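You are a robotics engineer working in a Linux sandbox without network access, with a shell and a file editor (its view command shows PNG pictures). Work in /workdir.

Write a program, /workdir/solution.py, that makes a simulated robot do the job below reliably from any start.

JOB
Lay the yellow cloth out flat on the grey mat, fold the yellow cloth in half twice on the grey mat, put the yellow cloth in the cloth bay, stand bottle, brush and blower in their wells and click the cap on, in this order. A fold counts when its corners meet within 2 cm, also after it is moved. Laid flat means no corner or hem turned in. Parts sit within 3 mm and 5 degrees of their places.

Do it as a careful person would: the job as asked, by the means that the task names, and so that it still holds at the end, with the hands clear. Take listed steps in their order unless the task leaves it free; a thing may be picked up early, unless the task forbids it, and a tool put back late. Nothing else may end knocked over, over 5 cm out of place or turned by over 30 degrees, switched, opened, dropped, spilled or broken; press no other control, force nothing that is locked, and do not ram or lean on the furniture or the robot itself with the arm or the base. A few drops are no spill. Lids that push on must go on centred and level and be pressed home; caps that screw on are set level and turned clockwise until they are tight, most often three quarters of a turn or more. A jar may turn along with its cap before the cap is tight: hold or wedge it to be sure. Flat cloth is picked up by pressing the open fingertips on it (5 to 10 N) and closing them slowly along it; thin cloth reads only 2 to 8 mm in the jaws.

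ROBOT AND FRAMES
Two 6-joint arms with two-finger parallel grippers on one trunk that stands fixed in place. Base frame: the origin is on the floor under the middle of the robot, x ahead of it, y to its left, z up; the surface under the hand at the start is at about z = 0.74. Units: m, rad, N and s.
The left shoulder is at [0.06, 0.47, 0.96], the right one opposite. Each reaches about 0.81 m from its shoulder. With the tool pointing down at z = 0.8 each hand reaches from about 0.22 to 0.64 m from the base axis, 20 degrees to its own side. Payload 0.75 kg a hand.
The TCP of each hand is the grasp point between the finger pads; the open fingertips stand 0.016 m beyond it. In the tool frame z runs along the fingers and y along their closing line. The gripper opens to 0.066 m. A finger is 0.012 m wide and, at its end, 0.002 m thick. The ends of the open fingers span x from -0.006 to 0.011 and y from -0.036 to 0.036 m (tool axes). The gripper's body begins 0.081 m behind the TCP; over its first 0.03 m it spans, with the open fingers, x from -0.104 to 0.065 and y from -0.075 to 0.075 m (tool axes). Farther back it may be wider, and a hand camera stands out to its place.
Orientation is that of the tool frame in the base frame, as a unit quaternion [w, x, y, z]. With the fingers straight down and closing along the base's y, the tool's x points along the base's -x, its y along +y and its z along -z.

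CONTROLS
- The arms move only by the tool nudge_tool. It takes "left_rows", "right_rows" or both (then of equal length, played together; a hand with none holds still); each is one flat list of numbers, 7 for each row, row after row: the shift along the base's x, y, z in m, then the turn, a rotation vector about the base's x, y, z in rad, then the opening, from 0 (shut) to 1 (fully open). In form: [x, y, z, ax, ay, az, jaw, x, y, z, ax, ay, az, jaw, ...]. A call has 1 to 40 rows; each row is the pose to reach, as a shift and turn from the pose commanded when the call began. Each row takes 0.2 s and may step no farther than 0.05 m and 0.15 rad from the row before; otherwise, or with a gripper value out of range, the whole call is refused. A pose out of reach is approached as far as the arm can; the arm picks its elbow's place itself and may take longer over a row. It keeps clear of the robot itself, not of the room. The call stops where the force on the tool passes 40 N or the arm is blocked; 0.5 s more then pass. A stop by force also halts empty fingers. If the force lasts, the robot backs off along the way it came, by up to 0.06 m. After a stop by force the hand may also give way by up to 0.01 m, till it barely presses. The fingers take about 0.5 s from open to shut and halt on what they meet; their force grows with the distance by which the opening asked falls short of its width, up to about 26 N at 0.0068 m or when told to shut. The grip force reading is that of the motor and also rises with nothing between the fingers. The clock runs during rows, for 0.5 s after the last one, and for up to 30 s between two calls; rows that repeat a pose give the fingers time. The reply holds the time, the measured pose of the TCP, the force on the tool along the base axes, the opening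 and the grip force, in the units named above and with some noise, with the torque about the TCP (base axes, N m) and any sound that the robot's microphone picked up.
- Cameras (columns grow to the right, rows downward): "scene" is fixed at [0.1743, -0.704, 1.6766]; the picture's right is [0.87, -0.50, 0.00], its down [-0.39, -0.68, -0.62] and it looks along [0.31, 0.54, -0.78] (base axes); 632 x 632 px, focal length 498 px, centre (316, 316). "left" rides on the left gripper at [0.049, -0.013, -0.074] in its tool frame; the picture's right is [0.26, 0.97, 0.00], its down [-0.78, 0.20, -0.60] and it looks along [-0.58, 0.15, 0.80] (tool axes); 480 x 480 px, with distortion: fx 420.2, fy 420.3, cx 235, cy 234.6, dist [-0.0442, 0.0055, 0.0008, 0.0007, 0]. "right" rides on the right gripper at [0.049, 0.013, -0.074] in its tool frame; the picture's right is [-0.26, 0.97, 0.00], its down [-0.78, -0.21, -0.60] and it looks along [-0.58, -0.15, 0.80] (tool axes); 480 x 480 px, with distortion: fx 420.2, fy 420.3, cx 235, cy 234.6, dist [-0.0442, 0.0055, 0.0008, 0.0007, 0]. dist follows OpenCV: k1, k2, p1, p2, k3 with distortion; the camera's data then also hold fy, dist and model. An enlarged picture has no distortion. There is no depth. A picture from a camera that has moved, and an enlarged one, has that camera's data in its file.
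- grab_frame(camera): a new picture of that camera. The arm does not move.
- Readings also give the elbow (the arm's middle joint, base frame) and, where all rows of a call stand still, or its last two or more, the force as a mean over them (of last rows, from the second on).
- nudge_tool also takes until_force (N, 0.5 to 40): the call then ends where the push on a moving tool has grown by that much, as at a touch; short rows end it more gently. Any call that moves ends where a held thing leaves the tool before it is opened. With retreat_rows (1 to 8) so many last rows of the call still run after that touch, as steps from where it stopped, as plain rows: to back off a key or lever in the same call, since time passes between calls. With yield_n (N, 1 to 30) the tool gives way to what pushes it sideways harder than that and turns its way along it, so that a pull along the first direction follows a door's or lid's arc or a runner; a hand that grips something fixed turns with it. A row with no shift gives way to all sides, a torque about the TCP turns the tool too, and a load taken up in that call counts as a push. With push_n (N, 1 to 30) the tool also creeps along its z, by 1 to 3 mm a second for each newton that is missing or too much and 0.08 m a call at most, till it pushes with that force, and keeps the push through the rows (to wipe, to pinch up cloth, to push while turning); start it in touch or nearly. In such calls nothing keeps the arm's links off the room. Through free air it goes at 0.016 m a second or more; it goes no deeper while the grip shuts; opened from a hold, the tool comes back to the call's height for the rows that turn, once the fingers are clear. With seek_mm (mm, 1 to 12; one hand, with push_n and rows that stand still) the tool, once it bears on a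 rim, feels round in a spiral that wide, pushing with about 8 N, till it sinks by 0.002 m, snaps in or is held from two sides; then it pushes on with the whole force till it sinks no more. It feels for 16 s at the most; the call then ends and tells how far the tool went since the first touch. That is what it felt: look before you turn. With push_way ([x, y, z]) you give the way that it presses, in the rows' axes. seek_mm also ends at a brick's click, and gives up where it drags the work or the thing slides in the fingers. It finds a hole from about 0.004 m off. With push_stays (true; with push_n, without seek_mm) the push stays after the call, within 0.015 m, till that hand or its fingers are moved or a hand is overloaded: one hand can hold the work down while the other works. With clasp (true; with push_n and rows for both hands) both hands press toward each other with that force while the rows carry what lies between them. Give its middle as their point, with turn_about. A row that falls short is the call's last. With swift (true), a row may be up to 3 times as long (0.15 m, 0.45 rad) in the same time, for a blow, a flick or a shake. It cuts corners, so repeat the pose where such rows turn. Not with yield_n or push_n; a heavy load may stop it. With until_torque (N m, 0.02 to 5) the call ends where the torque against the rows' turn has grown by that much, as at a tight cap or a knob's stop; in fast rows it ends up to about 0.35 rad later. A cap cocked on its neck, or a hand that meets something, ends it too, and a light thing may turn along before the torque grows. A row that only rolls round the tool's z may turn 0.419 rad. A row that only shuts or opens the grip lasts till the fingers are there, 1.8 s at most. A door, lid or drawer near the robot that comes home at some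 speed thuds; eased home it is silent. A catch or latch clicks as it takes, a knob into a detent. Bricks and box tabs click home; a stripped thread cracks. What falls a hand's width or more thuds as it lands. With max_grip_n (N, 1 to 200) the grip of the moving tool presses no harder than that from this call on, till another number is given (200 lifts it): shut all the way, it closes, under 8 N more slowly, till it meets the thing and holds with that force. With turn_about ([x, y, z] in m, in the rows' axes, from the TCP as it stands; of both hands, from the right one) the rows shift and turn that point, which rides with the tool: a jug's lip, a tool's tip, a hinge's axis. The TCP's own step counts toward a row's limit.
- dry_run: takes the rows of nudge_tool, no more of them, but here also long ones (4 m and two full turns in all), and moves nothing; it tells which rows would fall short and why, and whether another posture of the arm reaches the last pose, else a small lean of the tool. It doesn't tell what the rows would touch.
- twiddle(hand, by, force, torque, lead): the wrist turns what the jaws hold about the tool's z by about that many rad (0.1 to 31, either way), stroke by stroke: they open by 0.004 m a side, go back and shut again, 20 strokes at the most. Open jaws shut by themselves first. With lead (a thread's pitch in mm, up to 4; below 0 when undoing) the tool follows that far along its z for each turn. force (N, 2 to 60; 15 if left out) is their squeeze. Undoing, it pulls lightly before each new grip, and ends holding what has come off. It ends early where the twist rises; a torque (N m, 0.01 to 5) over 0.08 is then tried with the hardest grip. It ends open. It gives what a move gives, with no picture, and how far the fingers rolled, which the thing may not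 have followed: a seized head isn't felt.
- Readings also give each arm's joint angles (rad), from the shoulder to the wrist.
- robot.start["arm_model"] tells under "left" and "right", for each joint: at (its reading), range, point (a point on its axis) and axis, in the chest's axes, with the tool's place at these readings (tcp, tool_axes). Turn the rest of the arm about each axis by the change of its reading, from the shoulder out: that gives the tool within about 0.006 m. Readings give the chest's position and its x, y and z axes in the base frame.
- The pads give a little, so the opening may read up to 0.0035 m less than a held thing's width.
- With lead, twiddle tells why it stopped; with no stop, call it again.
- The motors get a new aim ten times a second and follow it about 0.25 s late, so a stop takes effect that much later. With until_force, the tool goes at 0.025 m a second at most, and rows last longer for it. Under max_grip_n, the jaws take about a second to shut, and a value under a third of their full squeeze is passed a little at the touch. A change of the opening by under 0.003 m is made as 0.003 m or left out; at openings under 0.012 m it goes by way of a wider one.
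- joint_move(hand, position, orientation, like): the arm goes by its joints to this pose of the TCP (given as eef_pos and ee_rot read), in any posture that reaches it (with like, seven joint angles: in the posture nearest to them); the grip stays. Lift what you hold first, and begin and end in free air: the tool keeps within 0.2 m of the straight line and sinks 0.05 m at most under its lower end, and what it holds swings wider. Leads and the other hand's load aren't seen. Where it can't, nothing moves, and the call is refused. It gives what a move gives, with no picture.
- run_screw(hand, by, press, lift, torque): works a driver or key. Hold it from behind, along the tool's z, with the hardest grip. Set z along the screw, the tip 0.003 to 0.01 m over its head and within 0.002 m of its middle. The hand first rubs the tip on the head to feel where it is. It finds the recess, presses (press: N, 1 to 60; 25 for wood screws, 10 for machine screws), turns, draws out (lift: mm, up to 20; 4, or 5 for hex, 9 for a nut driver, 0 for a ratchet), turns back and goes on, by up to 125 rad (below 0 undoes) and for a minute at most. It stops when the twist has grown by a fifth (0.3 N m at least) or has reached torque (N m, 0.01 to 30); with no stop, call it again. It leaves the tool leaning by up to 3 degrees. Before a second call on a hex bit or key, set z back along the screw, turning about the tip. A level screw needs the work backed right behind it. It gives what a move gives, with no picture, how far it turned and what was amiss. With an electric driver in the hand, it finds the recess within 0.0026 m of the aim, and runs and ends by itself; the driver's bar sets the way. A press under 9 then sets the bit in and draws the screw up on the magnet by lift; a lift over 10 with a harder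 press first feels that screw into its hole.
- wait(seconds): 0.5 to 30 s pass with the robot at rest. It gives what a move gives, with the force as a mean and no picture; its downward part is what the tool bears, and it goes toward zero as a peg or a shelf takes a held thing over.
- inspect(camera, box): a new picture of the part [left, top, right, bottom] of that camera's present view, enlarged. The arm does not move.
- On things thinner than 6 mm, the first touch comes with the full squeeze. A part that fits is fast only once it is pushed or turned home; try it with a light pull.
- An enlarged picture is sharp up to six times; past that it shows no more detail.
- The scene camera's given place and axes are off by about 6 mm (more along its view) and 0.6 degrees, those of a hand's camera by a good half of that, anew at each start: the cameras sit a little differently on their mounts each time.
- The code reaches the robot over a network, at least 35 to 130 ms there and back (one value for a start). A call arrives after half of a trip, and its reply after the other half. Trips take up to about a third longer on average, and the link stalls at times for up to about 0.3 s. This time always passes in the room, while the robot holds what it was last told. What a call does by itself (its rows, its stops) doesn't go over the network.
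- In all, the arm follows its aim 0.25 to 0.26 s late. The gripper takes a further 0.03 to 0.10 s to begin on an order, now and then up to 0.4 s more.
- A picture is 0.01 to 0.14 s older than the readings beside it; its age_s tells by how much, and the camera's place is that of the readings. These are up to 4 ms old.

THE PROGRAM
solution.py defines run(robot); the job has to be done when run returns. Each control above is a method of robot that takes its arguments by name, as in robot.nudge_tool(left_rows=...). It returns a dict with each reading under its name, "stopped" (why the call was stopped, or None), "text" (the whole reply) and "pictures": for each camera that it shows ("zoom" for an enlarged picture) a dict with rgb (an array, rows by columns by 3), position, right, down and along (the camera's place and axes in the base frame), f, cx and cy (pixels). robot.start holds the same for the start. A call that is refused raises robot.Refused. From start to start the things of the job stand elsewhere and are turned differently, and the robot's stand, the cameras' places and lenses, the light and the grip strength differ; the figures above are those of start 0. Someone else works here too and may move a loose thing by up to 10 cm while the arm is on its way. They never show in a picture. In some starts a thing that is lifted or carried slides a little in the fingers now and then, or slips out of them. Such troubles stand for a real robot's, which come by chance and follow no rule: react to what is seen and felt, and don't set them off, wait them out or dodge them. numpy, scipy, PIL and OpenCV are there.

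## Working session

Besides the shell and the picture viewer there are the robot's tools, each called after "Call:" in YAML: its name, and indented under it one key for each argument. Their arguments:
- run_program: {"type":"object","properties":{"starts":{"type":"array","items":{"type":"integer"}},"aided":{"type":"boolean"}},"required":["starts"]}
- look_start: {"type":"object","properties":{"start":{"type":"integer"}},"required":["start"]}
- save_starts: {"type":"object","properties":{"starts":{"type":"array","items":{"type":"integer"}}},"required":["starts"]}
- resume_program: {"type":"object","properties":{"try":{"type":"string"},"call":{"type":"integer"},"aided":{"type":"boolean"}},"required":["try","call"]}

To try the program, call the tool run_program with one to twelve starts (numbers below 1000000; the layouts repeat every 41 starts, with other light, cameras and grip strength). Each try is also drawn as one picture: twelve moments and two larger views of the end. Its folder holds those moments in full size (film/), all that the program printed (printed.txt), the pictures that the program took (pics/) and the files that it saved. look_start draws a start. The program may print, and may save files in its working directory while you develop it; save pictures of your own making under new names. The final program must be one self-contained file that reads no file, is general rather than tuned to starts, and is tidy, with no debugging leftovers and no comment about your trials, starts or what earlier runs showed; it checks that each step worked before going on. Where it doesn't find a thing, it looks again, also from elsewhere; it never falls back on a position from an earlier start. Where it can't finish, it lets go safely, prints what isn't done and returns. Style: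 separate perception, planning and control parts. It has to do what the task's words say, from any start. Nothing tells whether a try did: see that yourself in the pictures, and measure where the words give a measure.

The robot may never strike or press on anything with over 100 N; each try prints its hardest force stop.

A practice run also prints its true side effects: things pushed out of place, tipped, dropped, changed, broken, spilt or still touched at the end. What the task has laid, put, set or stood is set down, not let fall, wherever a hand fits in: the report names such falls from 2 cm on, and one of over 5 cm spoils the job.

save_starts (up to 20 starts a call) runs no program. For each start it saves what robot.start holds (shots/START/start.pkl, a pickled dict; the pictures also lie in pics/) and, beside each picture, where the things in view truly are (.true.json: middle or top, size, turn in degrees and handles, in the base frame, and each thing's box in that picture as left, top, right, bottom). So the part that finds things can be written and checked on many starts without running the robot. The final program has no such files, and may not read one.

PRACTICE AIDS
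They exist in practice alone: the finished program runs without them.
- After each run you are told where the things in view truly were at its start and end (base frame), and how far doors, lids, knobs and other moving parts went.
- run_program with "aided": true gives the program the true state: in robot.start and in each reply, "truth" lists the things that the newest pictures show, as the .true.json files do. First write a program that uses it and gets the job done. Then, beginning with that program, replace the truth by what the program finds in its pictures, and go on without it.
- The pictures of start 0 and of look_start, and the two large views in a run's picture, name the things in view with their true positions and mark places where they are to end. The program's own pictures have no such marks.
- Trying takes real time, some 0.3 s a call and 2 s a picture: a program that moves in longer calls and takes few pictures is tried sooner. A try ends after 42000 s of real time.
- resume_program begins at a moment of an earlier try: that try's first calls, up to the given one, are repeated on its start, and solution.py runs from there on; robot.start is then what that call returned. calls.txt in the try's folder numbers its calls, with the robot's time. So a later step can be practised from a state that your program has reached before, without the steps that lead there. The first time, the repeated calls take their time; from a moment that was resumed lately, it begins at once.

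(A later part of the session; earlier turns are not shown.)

Call:
run_program:
  starts: [167,171,173,176,178,179,181,184,188,190,195,198]
  aided: true

```text
start 167: the program ran to its end; ended at 851 s after 486 calls; force stops 2, the hardest at 40 N; side effects: screen cloth is still touched; picture: runs/073_start167/film.png
truly, at the start (base frame, m): yellow cloth middle [0.528, 0.272, 0.758], its own corners [[0.437, 0.341, 0.745], [0.431, 0.246, 0.741], [0.608, 0.191, 0.742], [0.555, 0.381, 0.741]], 24% lying open; grey mat top [0.485, -0.07, 0.74], turned -90.0 degrees; cloth bay top [0.473, -0.42, 0.752], turned -90.0 degrees; screen cleaner bottle middle [0.318, -0.313, 0.799], turned 10.0 degrees; red vent brush middle [0.304, -0.456, 0.79], turned 25.0 degrees; black dust blower middle [0.329, -0.515, 0.798], turned -90.0 degrees; blue spray cap middle [0.329, -0.39, 0.762], turned -90.0 degrees; cleaning board middle [0.467, -0.42, 0.744], turned -90.0 degrees; blue cleaning case middle [0.502, -0.42, 0.762], turned -90.0 degrees; leaflet middle [0.752, -0.041, 0.873], turned -93.0 degrees
truly, at the end (base frame, m): yellow cloth middle [0.471, -0.059, 0.742], its own corners [[0.321, -0.218, 0.747], [0.313, 0.095, 0.741], [0.626, 0.102, 0.744], [0.605, -0.189, 0.741]], 96% lying open; grey mat top [0.485, -0.07, 0.74], turned -90.0 degrees; cloth bay top [0.473, -0.42, 0.752], turned -90.0 degrees; screen cleaner bottle middle [0.363, -0.595, 0.791], turned -36.0 degrees; red vent brush middle [0.304, -0.456, 0.79], turned 25.0 degrees; black dust blower middle [0.329, -0.515, 0.798], turned -90.0 degrees; blue spray cap middle [0.329, -0.39, 0.762], turned -90.0 degrees; cleaning board middle [0.467, -0.42, 0.744], turned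 -90.0 degrees; blue cleaning case middle [0.502, -0.42, 0.762], turned -90.0 degrees; leaflet middle [0.752, -0.041, 0.873], turned -93.0 degrees; white lead plug middle [0.596, -0.593, 0.752], turned 0.0 degrees
None 10:25:48
[332] FLAT after 264 0.98 sides [313, 317, 314, 312] skew 1.2 z [1, 7, 1, 1] at [475, -43] 208
[371] F1 far/near [7, -5, 5] [6, 22, 0] sheet [315, 150, 322, 148] 11 excess 16 228
[371] FORCED the first fold
the cloth: the first fold is uneven
[850] TIME UP spread
real 6142

start 171: the program ran to its end; ended at 852 s after 513 calls; force stops 0; side effects: none; picture: runs/073_start171/film.png
truly, at the start (base frame, m): yellow cloth middle [0.58, 0.338, 0.759], its own corners [[0.463, 0.362, 0.747], [0.513, 0.298, 0.741], [0.648, 0.248, 0.742], [0.602, 0.436, 0.741]], 28% lying open; grey mat top [0.485, -0.02, 0.74], turned -90.0 degrees; cloth bay top [0.473, -0.37, 0.752], turned -90.0 degrees; screen cleaner bottle middle [0.307, -0.289, 0.799], turned -148.0 degrees; red vent brush middle [0.304, -0.39, 0.79], turned 98.0 degrees; black dust blower middle [0.328, -0.486, 0.798], turned -170.0 degrees; blue spray cap middle [0.329, -0.34, 0.762], turned -90.0 degrees; cleaning board middle [0.467, -0.37, 0.744], turned -90.0 degrees; blue cleaning case middle [0.502, -0.37, 0.762], turned -90.0 degrees
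truly, at the end (base frame, m): yellow cloth middle [0.467, -0.375, 0.757], its own corners [[0.52, -0.29, 0.756], [0.525, -0.288, 0.755], [0.534, -0.301, 0.763], [0.521, -0.299, 0.756]], 25% lying open; grey mat top [0.485, -0.02, 0.74], turned -90.0 degrees; cloth bay top [0.472, -0.371, 0.752], turned -90.0 degrees; screen cleaner bottle middle [0.6, -0.309, 0.803], turned -148.0 degrees; red vent brush middle [0.6, -0.365, 0.794], turned 142.0 degrees; black dust blower middle [0.6, -0.43, 0.802], turned -124.0 degrees; blue spray cap middle [0.329, -0.34, 0.762], turned -90.0 degrees; cleaning board middle [0.467, -0.37, 0.744], turned -90.0 degrees; blue cleaning case middle [0.501, -0.371, 0.762], turned -90.0 degrees; white lead plug middle [0.596, -0.543, 0.752], turned 0.0 degrees; grey lead plug middle [0.583, -0.603, 0.752], turned -2.0 degrees; blue lead plug middle [0.553, -0.658, 0.752], turned -4.0 degrees
None 10:26:45
[569] FLAT after 503 0.97 sides [313, 310, 305, 311] skew 0.7 z [2, 8, 15, 1] at [508, -18] 308
[606] F1 far/near [-3, 8, 2] [2, 8, 11] sheet [320, 163, 316, 147] 11 excess 15 328
[679] F2 max 32 near-far [-5, -3, 8] sheet [162, 159, 173, 155] 14 excess 19 377
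[717] BAY max 24 [53, 71, 761] outline [-91, -88] [80, 77] excess 13 406
[717] FORCED the cloth in the bay
the cloth: the right hand cannot hold the cloth there
[745] BAY max 19 [52, 76, 758] outline [-90, -88] [86, 82] excess 10 422
[781] sits bottle True true [-0.7, -0.1, -0.2] 0
[812] sits brush True true [-1.6, 1.8, 0.0] 0
[844] sits blower True true [-0.5, -1.2, 0.0] 0
seating the cap: the cap is out of reach
seating the cap: the cap is out of reach
[852] TIME UP parts
real 6035

start 173: the program ran to its end; ended at 853 s after 551 calls; force stops 0; side effects: none; picture: runs/073_start173/film.png
truly, at the start (base frame, m): yellow cloth middle [0.527, 0.246, 0.758], its own corners [[0.435, 0.32, 0.754], [0.461, 0.255, 0.741], [0.574, 0.145, 0.744], [0.567, 0.328, 0.757]], 22% lying open; grey mat top [0.435, -0.07, 0.74], turned -90.0 degrees; cloth bay top [0.423, -0.42, 0.752], turned -90.0 degrees; screen cleaner bottle middle [0.308, -0.218, 0.756], turned -3.0 degrees; red vent brush middle [0.265, -0.463, 0.79], turned 170.0 degrees; black dust blower middle [0.278, -0.545, 0.798], turned -73.0 degrees; blue spray cap middle [0.279, -0.39, 0.762], turned -90.0 degrees; cleaning board middle [0.417, -0.42, 0.744], turned -90.0 degrees; blue cleaning case middle [0.452, -0.42, 0.762], turned -90.0 degrees; leaflet middle [0.722, -0.014, 0.873], turned -74.0 degrees
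truly, at the end (base frame, m): yellow cloth middle [0.418, -0.041, 0.743], its own corners [[0.266, -0.204, 0.742], [0.283, 0.104, 0.741], [0.558, 0.116, 0.756], [0.568, -0.188, 0.742]], 92% lying open; grey mat top [0.435, -0.07, 0.74], turned -90.0 degrees; cloth bay top [0.423, -0.42, 0.752], turned -90.0 degrees; screen cleaner bottle middle [0.312, -0.62, 0.791], turned 11.0 degrees; red vent brush middle [0.265, -0.463, 0.79], turned 170.0 degrees; black dust blower middle [0.278, -0.545, 0.798], turned -73.0 degrees; blue spray cap middle [0.279, -0.39, 0.762], turned -90.0 degrees
None 10:25:49
spreading: the corner is no longer there
[532] FLAT after 461 0.98 sides [307, 313, 295, 306] skew -4.6 z [11, 6, 16, 3] at [418, -62] 372
[572] F1 far/near [16, 10, 9] [9, -15, 17] sheet [316, 159, 322, 152] 9 excess 12 394
[646] F2 max 39 near-far [25, -4, 8] sheet [164, 158, 168, 156] 11 excess 15 444
[646] FORCED the second fold
the cloth: the second fold is uneven
[853] TIME UP spread
real 5910

start 176: the program ran to its end; ended at 852 s after 517 calls; force stops 0; side effects: none; picture: runs/073_start176/film.png
truly, at the start (base frame, m): yellow cloth middle [0.496, 0.2, 0.758], its own corners [[0.406, 0.276, 0.748], [0.415, 0.19, 0.741], [0.523, 0.085, 0.742], [0.531, 0.287, 0.768]], 25% lying open; grey mat top [0.485, -0.12, 0.74], turned -90.0 degrees; cloth bay top [0.473, -0.47, 0.752], turned -90.0 degrees; screen cleaner bottle middle [0.329, -0.436, 0.799], turned -13.0 degrees; red vent brush middle [0.329, -0.498, 0.79], turned -90.0 degrees; black dust blower middle [0.329, -0.565, 0.798], turned -90.0 degrees; blue spray cap middle [0.272, -0.353, 0.752], turned 89.0 degrees; cleaning board middle [0.467, -0.47, 0.744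], turned -90.0 degrees; blue cleaning case middle [0.502, -0.47, 0.762], turned -90.0 degrees
truly, at the end (base frame, m): yellow cloth middle [0.501, -0.057, 0.743], its own corners [[0.653, 0.075, 0.78], [0.375, 0.114, 0.747], [0.334, -0.196, 0.741], [0.609, -0.215, 0.777]], 89% lying open; grey mat top [0.485, -0.12, 0.74], turned -90.0 degrees; cloth bay top [0.473, -0.47, 0.752], turned -90.0 degrees; screen cleaner bottle middle [0.329, -0.436, 0.799], turned -13.0 degrees; red vent brush middle [0.329, -0.498, 0.79], turned -90.0 degrees; black dust blower middle [0.329, -0.565, 0.798], turned -90.0 degrees; blue spray cap middle [0.272, -0.353, 0.752], turned 89.0 degrees; cleaning board middle [0.467, -0.47, 0.744], turned -90.0 degrees; blue cleaning case middle [0.502, -0.47, 0.762], turned -90.0 degrees; leaflet middle [0.778, -0.06, 0.873], turned -94.0 degrees
None 10:26:45
spreading: the corner is no longer there
spreading: the corner is no longer there
[473] FLAT after 438 1.0 sides [316, 313, 307, 315] skew -0.9 z [4, 1, 13, 6] at [464, -105] 294
[513] F1 far/near [-19, 17, -6] [-15, -26, 16] sheet [319, 147, 332, 157] 16 excess 22 315
[513] FORCED the first fold
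the cloth: the cloth slipped out
[545] F1 far/near [-105, 127, -4] [7, 73, 7] sheet [142, 312, 142, 312] 70 excess 170 332
[545] REJECTED the first fold
the cloth: the cloth is out of reach
[549] F1 far/near [-108, 124, -4] [5, 73, 7] sheet [144, 338, 144, 338] 72 excess 185 335
[549] REJECTED the first fold
the cloth: the cloth is out of reach
[552] F1 far/near [-108, 124, -4] [5, 73, 7] sheet [144, 339, 144, 339] 71 excess 186 338
[552] REJECTED the first fold
the cloth: the cloth is out of reach
spreading: the corner is no longer there
[852] TIME UP spread
real 5336

start 178: the program ran to its end; ended at 856 s after 539 calls; force stops 1, the hardest at 40 N; side effects: none; picture: runs/073_start178/film.png
truly, at the start (base frame, m): yellow cloth middle [0.481, 0.189, 0.758], its own corners [[0.365, 0.205, 0.751], [0.416, 0.128, 0.744], [0.585, 0.161, 0.741], [0.435, 0.284, 0.742]], 23% lying open; grey mat top [0.485, -0.12, 0.74], turned -90.0 degrees; cloth bay top [0.473, -0.47, 0.752], turned -90.0 degrees; screen cleaner bottle middle [0.333, -0.438, 0.799], turned 14.0 degrees; red vent brush middle [0.329, -0.498, 0.79], turned -90.0 degrees; black dust blower middle [0.301, -0.596, 0.798], turned 112.0 degrees; blue spray cap middle [0.265, -0.492, 0.752], turned -93.0 degrees; cleaning board middle [0.467, -0.47, 0.744], turned -90.0 degrees; blue cleaning case middle [0.502, -0.47, 0.762], turned -90.0 degrees
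truly, at the end (base frame, m): yellow cloth middle [0.419, -0.099, 0.742], its own corners [[0.268, 0.064, 0.752], [0.58, 0.053, 0.749], [0.571, -0.261, 0.746], [0.272, -0.237, 0.741]], 98% lying open; grey mat top [0.485, -0.12, 0.74], turned -90.0 degrees; cloth bay top [0.473, -0.47, 0.752], turned -90.0 degrees; screen cleaner bottle middle [0.333, -0.438, 0.799], turned 14.0 degrees; red vent brush middle [0.329, -0.498, 0.79], turned -90.0 degrees; black dust blower middle [0.301, -0.596, 0.798], turned 112.0 degrees; blue spray cap middle [0.265, -0.492, 0.752], turned -93.0 degrees; blue cleaning case middle [0.502, -0.47, 0.762], turned -90.0 degrees; cleaning board middle [0.467, -0.47, 0.744], turned -90.0 degrees; leaflet middle [0.833, -0.134, 0.873], turned -93.0 degrees; white lead plug middle [0.596, -0.643, 0.752], turned 0.0 degrees; white lead middle [0.69, -0.643, 0.751]
None 10:25:43
[224] FLAT after 191 0.99 sides [315, 318, 314, 312] skew 1.1 z [1, 7, 3, 6] at [465, -85] 138
[270] F1 far/near [-2, -2, 5] [-4, 8, 2] sheet [321, 160, 315, 149] 8 excess 12 160
[356] F2 max 22 near-far [0, -10, 4] sheet [169, 168, 147, 156] 20 excess 28 217
[356] REJECTED the second fold
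the cloth: the second fold is uneven
[856] TIME UP spread
real 6140

start 179: the program ran to its end; ended at 851 s after 490 calls; force stops 1, the hardest at 40 N; side effects: none; picture: runs/073_start179/film.png
truly, at the start (base frame, m): yellow cloth middle [0.459, 0.2, 0.763], its own corners [[0.373, 0.247, 0.742], [0.411, 0.175, 0.741], [0.524, 0.122, 0.752], [0.452, 0.313, 0.741]], 20% lying open; grey mat top [0.485, -0.12, 0.74], turned -90.0 degrees; cloth bay top [0.473, -0.47, 0.752], turned -90.0 degrees; screen cleaner bottle middle [0.308, -0.585, 0.799], turned 115.0 degrees; red vent brush middle [0.463, -0.297, 0.75], turned 164.0 degrees; black dust blower middle [0.327, -0.503, 0.798], turned -37.0 degrees; blue spray cap middle [0.365, -0.625, 0.752], turned 176.0 degrees; cleaning board middle [0.467, -0.47, 0.744], turned -90.0 degrees; blue cleaning case middle [0.502, -0.47, 0.762], turned -90.0 degrees
truly, at the end (base frame, m): yellow cloth middle [0.538, -0.088, 0.747], its own corners [[0.612, -0.202, 0.753], [0.575, 0.074, 0.742], [0.38, 0.038, 0.741], [0.473, -0.241, 0.742]], 63% lying open; grey mat top [0.485, -0.12, 0.74], turned -90.0 degrees; cloth bay top [0.473, -0.47, 0.752], turned -90.0 degrees; screen cleaner bottle middle [0.308, -0.585, 0.799], turned 115.0 degrees; red vent brush middle [0.331, -0.427, 0.79], turned -18.0 degrees; black dust blower middle [0.327, -0.503, 0.798], turned -37.0 degrees; blue spray cap middle [0.365, -0.625, 0.752], turned 176.0 degrees; cleaning board middle [0.467, -0.47, 0.744], turned -90.0 degrees; blue cleaning case middle [0.502, -0.47, 0.762], turned -90.0 degrees; leaflet middle [0.745, -0.088, 0.873], turned -84.0 degrees; white lead plug middle [0.596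, -0.643, 0.752], turned 0.0 degrees
None 10:26:49
[314] FLAT after 239 0.99 sides [315, 317, 314, 314] skew 1.1 z [1, 6, 3, 6] at [461, -99] 228
[355] F1 far/near [-3, 0, 3] [-1, 4, 4] sheet [320, 163, 321, 153] 4 excess 10 250
[434] F2 max 20 near-far [15, 6, 2] sheet [173, 166, 159, 157] 12 excess 18 302
[474] BAY max 18 [70, 71, 755] outline [-81, -88] [88, 74] excess 13 331
[474] FORCED the cloth in the bay
the cloth: it does not lie well in the bay
[851] TIME UP spread
real 6484

start 181: the program ran to its end; ended at 852 s after 512 calls; force stops 0; side effects: screen cloth is still touched; picture: runs/073_start181/film.png
truly, at the start (base frame, m): yellow cloth middle [0.496, 0.171, 0.76], its own corners [[0.392, 0.208, 0.753], [0.443, 0.12, 0.741], [0.589, 0.069, 0.743], [0.462, 0.258, 0.741]], 23% lying open; cloth bay top [0.473, -0.52, 0.752], turned -90.0 degrees; screen cleaner bottle middle [0.3, -0.321, 0.756], turned -180.0 degrees; red vent brush middle [0.321, -0.493, 0.79], turned 141.0 degrees; black dust blower middle [0.315, -0.619, 0.798], turned -149.0 degrees; blue spray cap middle [0.322, -0.442, 0.762], turned -9.0 degrees; cleaning board middle [0.467, -0.52, 0.744], turned -90.0 degrees; blue cleaning case middle [0.502, -0.52, 0.762], turned -90.0 degrees
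truly, at the end (base frame, m): yellow cloth middle [0.419, 0.149, 0.893], its own corners [[0.423, 0.094, 0.75], [0.471, 0.164, 0.821], [0.462, 0.151, 1.036], [0.424, 0.104, 0.822]], 10% lying open; grey mat top [0.485, -0.17, 0.74], turned -90.0 degrees; cloth bay top [0.473, -0.52, 0.752], turned -90.0 degrees; screen cleaner bottle middle [0.365, -0.696, 0.791], turned 100.0 degrees; red vent brush middle [0.321, -0.493, 0.79], turned 141.0 degrees; black dust blower middle [0.315, -0.619, 0.798], turned -149.0 degrees; blue spray cap middle [0.322, -0.442, 0.762], turned -9.0 degrees
None 10:25:47
spreading: the cloth slipped out
spreading: the cloth slipped out
spreading: a pinch came up empty
[712] FLAT after 642 0.98 sides [308, 315, 313, 316] skew -0.7 z [1, 3, 6, 1] at [455, -146] 432
[750] F1 far/near [-14, 47, -7] [-46, 20, -15] sheet [325, 172, 313, 131] 11 excess 22 453
[822] F2 max 189 near-far [-66, -38, 14] sheet [159, 175, 154, 165] 8 excess 22 499
[822] REJECTED the second fold
[852] TIME UP shake
real 6139

start 184: the program ran to its end; ended at 711 s after 488 calls; force stops 0; side effects: none; picture: runs/073_start184/film.png
truly, at the start (base frame, m): yellow cloth middle [0.584, 0.184, 0.76], its own corners [[0.496, 0.238, 0.745], [0.521, 0.181, 0.741], [0.649, 0.098, 0.741], [0.567, 0.279, 0.741]], 20% lying open; grey mat top [0.485, -0.12, 0.74], turned -90.0 degrees; cloth bay top [0.473, -0.47, 0.752], turned -90.0 degrees; screen cleaner bottle middle [0.383, -0.265, 0.756], turned 3.0 degrees; red vent brush middle [0.329, -0.498, 0.79], turned -90.0 degrees; black dust blower middle [0.332, -0.578, 0.798], turned 11.0 degrees; blue spray cap middle [0.308, -0.355, 0.762], turned 115.0 degrees; cleaning board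 middle [0.467, -0.47, 0.744], turned -90.0 degrees; blue cleaning case middle [0.502, -0.47, 0.762], turned -90.0 degrees
truly, at the end (base frame, m): yellow cloth middle [0.471, -0.475, 0.758], its own corners [[0.543, -0.407, 0.753], [0.532, -0.385, 0.754], [0.547, -0.39, 0.757], [0.536, -0.402, 0.76]], 26% lying open; grey mat top [0.485, -0.12, 0.74], turned -90.0 degrees; cloth bay top [0.473, -0.47, 0.752], turned -90.0 degrees; screen cleaner bottle middle [0.601, -0.407, 0.803], turned -88.0 degrees; red vent brush middle [0.6, -0.467, 0.794], turned -90.0 degrees; black dust blower middle [0.6, -0.529, 0.802], turned -20.0 degrees; blue spray cap middle [0.601, -0.407, 0.844], turned 90.0 degrees; cleaning board middle [0.467, -0.47, 0.744], turned -90.0 degrees; blue cleaning case middle [0.502, -0.47, 0.762], turned -90.0 degrees
None 10:25:48
[352] FLAT after 280 1.0 sides [312, 315, 315, 316] skew -0.7 z [4, 3, 1, 4] at [452, -95] 218
[396] F1 far/near [-7, 22, 2] [-5, 8, 4] sheet [325, 164, 314, 134] 9 excess 19 240
[470] F2 max 30 near-far [3, 13, 4] sheet [161, 171, 155, 147] 8 excess 18 290
[470] FORCED the second fold
the cloth: the cloth slipped out
[505] F2 max 31 near-far [4, 16, 6] sheet [163, 167, 152, 148] 11 excess 16 308
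[542] BAY max 24 [66, 74, 756] outline [-85, -88] [87, 84] excess 9 337
[574] sits bottle True true [-1.1, 1.0, -0.2] 0
[605] sits brush True true [-1.2, -1.0, 0.0] 0
[636] sits blower True true [-1.0, -1.3, 0.0] 0
seating the cap: the cap is no longer there
[707] sits cap True true [-0.4, 1.1, -1.2] 0
[707] DONE []
real 4527

start 188: the program ran to its end; ended at 852 s after 530 calls; force stops 0; side effects: screen cloth is still touched; picture: runs/073_start188/film.png
truly, at the start (base frame, m): yellow cloth middle [0.468, 0.249, 0.759], its own corners [[0.349, 0.258, 0.747], [0.408, 0.193, 0.746], [0.59, 0.211, 0.745], [0.441, 0.353, 0.741]], 22% lying open; grey mat top [0.485, -0.07, 0.74], turned -90.0 degrees; cloth bay top [0.473, -0.42, 0.752], turned -90.0 degrees; screen cleaner bottle middle [0.3, -0.445, 0.799], turned 164.0 degrees; red vent brush middle [0.346, -0.46, 0.79], turned 88.0 degrees; black dust blower middle [0.326, -0.544, 0.798], turned 5.0 degrees; blue spray cap middle [0.339, -0.339, 0.762], turned 138.0 degrees; cleaning board middle [0.467, -0.42, 0.744], turned -90.0 degrees; blue cleaning case middle [0.502, -0.42, 0.762], turned -90.0 degrees
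truly, at the end (base frame, m): yellow cloth middle [0.478, -0.069, 0.742], its own corners [[0.325, 0.087, 0.749], [0.633, 0.087, 0.741], [0.635, -0.222, 0.747], [0.327, -0.223, 0.753]], 97% lying open; grey mat top [0.485, -0.07, 0.74], turned -90.0 degrees; cloth bay top [0.473, -0.42, 0.752], turned -90.0 degrees; screen cleaner bottle middle [0.3, -0.445, 0.799], turned 164.0 degrees; red vent brush middle [0.346, -0.46, 0.79], turned 88.0 degrees; black dust blower middle [0.326, -0.544, 0.798], turned 5.0 degrees; blue spray cap middle [0.339, -0.339, 0.762], turned 138.0 degrees; leaflet middle [0.752, -0.044, 0.873], turned -88.0 degrees; blue cleaning case middle [0.502, -0.42, 0.762], turned -90.0 degrees; cleaning board middle [0.467, -0.42, 0.744], turned -90.0 degrees; white lead plug middle [0.596, -0.593, 0.752], turned 0.0 degrees; white lead middle [0.69, -0.593, 0.751]; white lead plug middle [0.784, -0.593, 0.752], turned 179.0 degrees
None 10:26:49
[216] FLAT after 183 0.98 sides [306, 317, 310, 311] skew -1.1 z [1, 4, 10, 8] at [476, -61] 126
[255] F1 far/near [3, 15, 2] [2, 7, 13] sheet [323, 160, 321, 150] 11 excess 15 148
[331] F2 max 16 near-far [3, 2, 5] sheet [165, 176, 164, 150] 9 excess 23 198
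[331] REJECTED the second fold
the cloth: the second fold is uneven
spreading: the cloth slipped out
[634] FLAT after 275 0.99 sides [306, 308, 308, 311] skew 0.8 z [1, 2, 8, 8] at [474, -61] 376
the cloth: a pinch came up empty
[852] TIME UP spread
real 5899

start 190: the program ran to its end; ended at 851 s after 541 calls; force stops 0; side effects: care bottle is still touched; picture: runs/073_start190/film.png
truly, at the start (base frame, m): yellow cloth middle [0.468, 0.117, 0.759], its own corners [[0.357, 0.141, 0.749], [0.41, 0.073, 0.745], [0.556, 0.084, 0.741], [0.442, 0.226, 0.753]], 23% lying open; grey mat top [0.435, -0.17, 0.74], turned -90.0 degrees; cloth bay top [0.423, -0.52, 0.752], turned -90.0 degrees; screen cleaner bottle middle [0.279, -0.425, 0.799], turned -90.0 degrees; red vent brush middle [0.269, -0.596, 0.79], turned 127.0 degrees; black dust blower middle [0.246, -0.72, 0.758], turned 7.0 degrees; blue spray cap middle [0.279, -0.49, 0.762], turned -90.0 degrees; cleaning board middle [0.417, -0.52, 0.744], turned -90.0 degrees; blue cleaning case middle [0.452, -0.52, 0.762], turned -90.0 degrees
truly, at the end (base frame, m): yellow cloth middle [0.419, -0.522, 0.759], its own corners [[0.498, -0.46, 0.768], [0.514, -0.453, 0.754], [0.49, -0.451, 0.757], [0.49, -0.457, 0.753]], 26% lying open; grey mat top [0.435, -0.17, 0.74], turned -90.0 degrees; cloth bay top [0.423, -0.52, 0.752], turned -90.0 degrees; screen cleaner bottle middle [0.337, -0.694, 0.871], turned -104.0 degrees; red vent brush middle [0.269, -0.596, 0.79], turned 127.0 degrees; black dust blower middle [0.246, -0.72, 0.758], turned 7.0 degrees; blue spray cap middle [0.279, -0.49, 0.762], turned -90.0 degrees; cleaning board middle [0.417, -0.52, 0.744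], turned -90.0 degrees; blue lead plug middle [0.503, -0.808, 0.752], turned -4.0 degrees; grey lead plug middle [0.533, -0.753, 0.752], turned -2.0 degrees; white lead plug middle [0.546, -0.693, 0.752], turned 0.0 degrees; blue cleaning case middle [0.452, -0.52, 0.762], turned -90.0 degrees; white lead middle [0.64, -0.693, 0.751]; grey lead middle [0.64, -0.753, 0.751]; lead board middle [0.64, -0.748, 0.744], turned -90.0 degrees; blue lead middle [0.64, -0.808, 0.75]
None 10:26:44
[251] FLAT after 184 0.99 sides [317, 316, 308, 315] skew 0.0 z [1, 7, 15, 6] at [420, -139] 158
[296] F1 far/near [-2, 0, 4] [1, -4, 13] sheet [317, 161, 317, 149] 5 excess 8 180
[372] F2 max 19 near-far [14, 1, 8] sheet [170, 164, 162, 156] 19 excess 27 231
[372] REJECTED the second fold
the cloth: the second fold is uneven
[658] FLAT after 257 0.99 sides [312, 316, 315, 312] skew 0.1 z [8, 5, 1, 4] at [393, -143] 422
[709] F1 far/near [-5, 22, 8] [-9, 14, 0] sheet [320, 164, 324, 149] 12 excess 17 445
[794] F2 max 31 near-far [15, 9, 6] sheet [167, 150, 162, 166] 9 excess 13 498
[834] BAY max 24 [75, 65, 758] outline [-82, -86] [90, 83] excess 15 527
[851] TIME UP parts
real 5932

start 195: the program ran to its end; ended at 855 s after 467 calls; force stops 0; side effects: screen cloth is still touched; picture: runs/073_start195/film.png
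truly, at the start (base frame, m): yellow cloth middle [0.53, 0.106, 0.759], its own corners [[0.414, 0.142, 0.749], [0.47, 0.065, 0.741], [0.617, 0.018, 0.744], [0.533, 0.207, 0.744]], 22% lying open; grey mat top [0.485, -0.17, 0.74], turned -90.0 degrees; cloth bay top [0.473, -0.52, 0.752], turned -90.0 degrees; screen cleaner bottle middle [0.308, -0.429, 0.799], turned -64.0 degrees; red vent brush middle [0.333, -0.691, 0.75], turned -29.0 degrees; black dust blower middle [0.314, -0.6, 0.798], turned -56.0 degrees; blue spray cap middle [0.324, -0.526, 0.762], turned -151.0 degrees; cleaning board middle [0.467, -0.52, 0.744], turned -90.0 degrees; blue cleaning case middle [0.502, -0.52, 0.762], turned -90.0 degrees
truly, at the end (base frame, m): yellow cloth middle [0.447, -0.127, 0.744], its own corners [[0.283, 0.009, 0.741], [0.334, -0.148, 0.751], [0.608, -0.259, 0.752], [0.592, 0.016, 0.741]], 73% lying open; grey mat top [0.485, -0.17, 0.74], turned -90.0 degrees; cloth bay top [0.473, -0.52, 0.752], turned -90.0 degrees; screen cleaner bottle middle [0.33, -0.475, 0.799], turned -79.0 degrees; red vent brush middle [0.333, -0.691, 0.75], turned -29.0 degrees; black dust blower middle [0.314, -0.6, 0.798], turned -56.0 degrees; blue spray cap middle [0.324, -0.526, 0.762], turned -151.0 degrees; leaflet middle [0.759, -0.146, 0.873], turned -82.0 degrees; blue cleaning case middle [0.502, -0.52, 0.762], turned -90.0 degrees; cleaning board middle [0.467, -0.52, 0.744], turned -90.0 degrees; white lead plug middle [0.596, -0.693, 0.752], turned 0.0 degrees
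truly, parts that move: top spares cabinet drawer slides from 0 (shut) to 315 (open) mm: 0 at the start, 0 to 0 on the way, 0 at the end
None 10:25:49
[282] FLAT after 216 0.97 sides [314, 316, 314, 305] skew 0.2 z [1, 1, 1, 8] at [462, -139] 173
[322] F1 far/near [5, -3, 1] [2, 5, 2] sheet [312, 160, 320, 135] 7 excess 18 195
[397] F2 max 17 near-far [8, 1, 9] sheet [168, 157, 161, 157] 24 excess 34 242
[397] REJECTED the second fold
the cloth: the second fold is uneven
spreading: the corner is no longer there
spreading: the cloth slipped out
spreading: a pinch came up empty
[855] TIME UP spread
real 6241

start 198: the program ran to its end; ended at 852 s after 465 calls; force stops 0; side effects: screen cloth is still touched; picture: runs/073_start198/film.png
truly, at the start (base frame, m): yellow cloth middle [0.422, 0.301, 0.76], its own corners [[0.342, 0.373, 0.753], [0.357, 0.313, 0.741], [0.445, 0.198, 0.741], [0.436, 0.4, 0.756]], 21% lying open; grey mat top [0.435, -0.07, 0.74], turned -90.0 degrees; cloth bay top [0.423, -0.42, 0.752], turned -90.0 degrees; screen cleaner bottle middle [0.267, -0.4, 0.799], turned -59.0 degrees; red vent brush middle [0.279, -0.448, 0.79], turned -90.0 degrees; black dust blower middle [0.279, -0.515, 0.798], turned -90.0 degrees; blue spray cap middle [0.354, -0.573, 0.752], turned 0.0 degrees; cleaning board middle [0.417, -0.42, 0.744], turned -90.0 degrees; blue cleaning case middle [0.452, -0.42, 0.762], turned -90.0 degrees
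truly, at the end (base frame, m): yellow cloth middle [0.41, -0.003, 0.775], its own corners [[0.4, -0.153, 0.841], [0.424, -0.03, 0.746], [0.379, 0.162, 0.855], [0.391, 0.006, 0.75]], 37% lying open; grey mat top [0.435, -0.07, 0.74], turned -90.0 degrees; cloth bay top [0.423, -0.42, 0.752], turned -90.0 degrees; screen cleaner bottle middle [0.267, -0.4, 0.799], turned -59.0 degrees; red vent brush middle [0.279, -0.448, 0.79], turned -90.0 degrees; black dust blower middle [0.279, -0.515, 0.798], turned -90.0 degrees; blue spray cap middle [0.354, -0.573, 0.752], turned 0.0 degrees; cleaning board middle [0.417, -0.42, 0.744], turned -90.0 degrees; blue cleaning case middle [0.452, -0.42, 0.762], turned -90.0 degrees; leaflet middle [0.792, -0.041, 0.873], turned -85.0 degrees
None 10:26:39
spreading: the corner is no longer there
[493] FLAT after 458 0.98 sides [314, 315, 313, 314] skew -0.2 z [6, 1, 5, 13] at [460, -74] 295
[532] F1 far/near [-19, 72, -3] [-18, 14, 1] sheet [326, 186, 318, 135] 13 excess 33 317
[532] REJECTED the first fold
the cloth: the first fold is uneven
[852] TIME UP spread
real 6354
```

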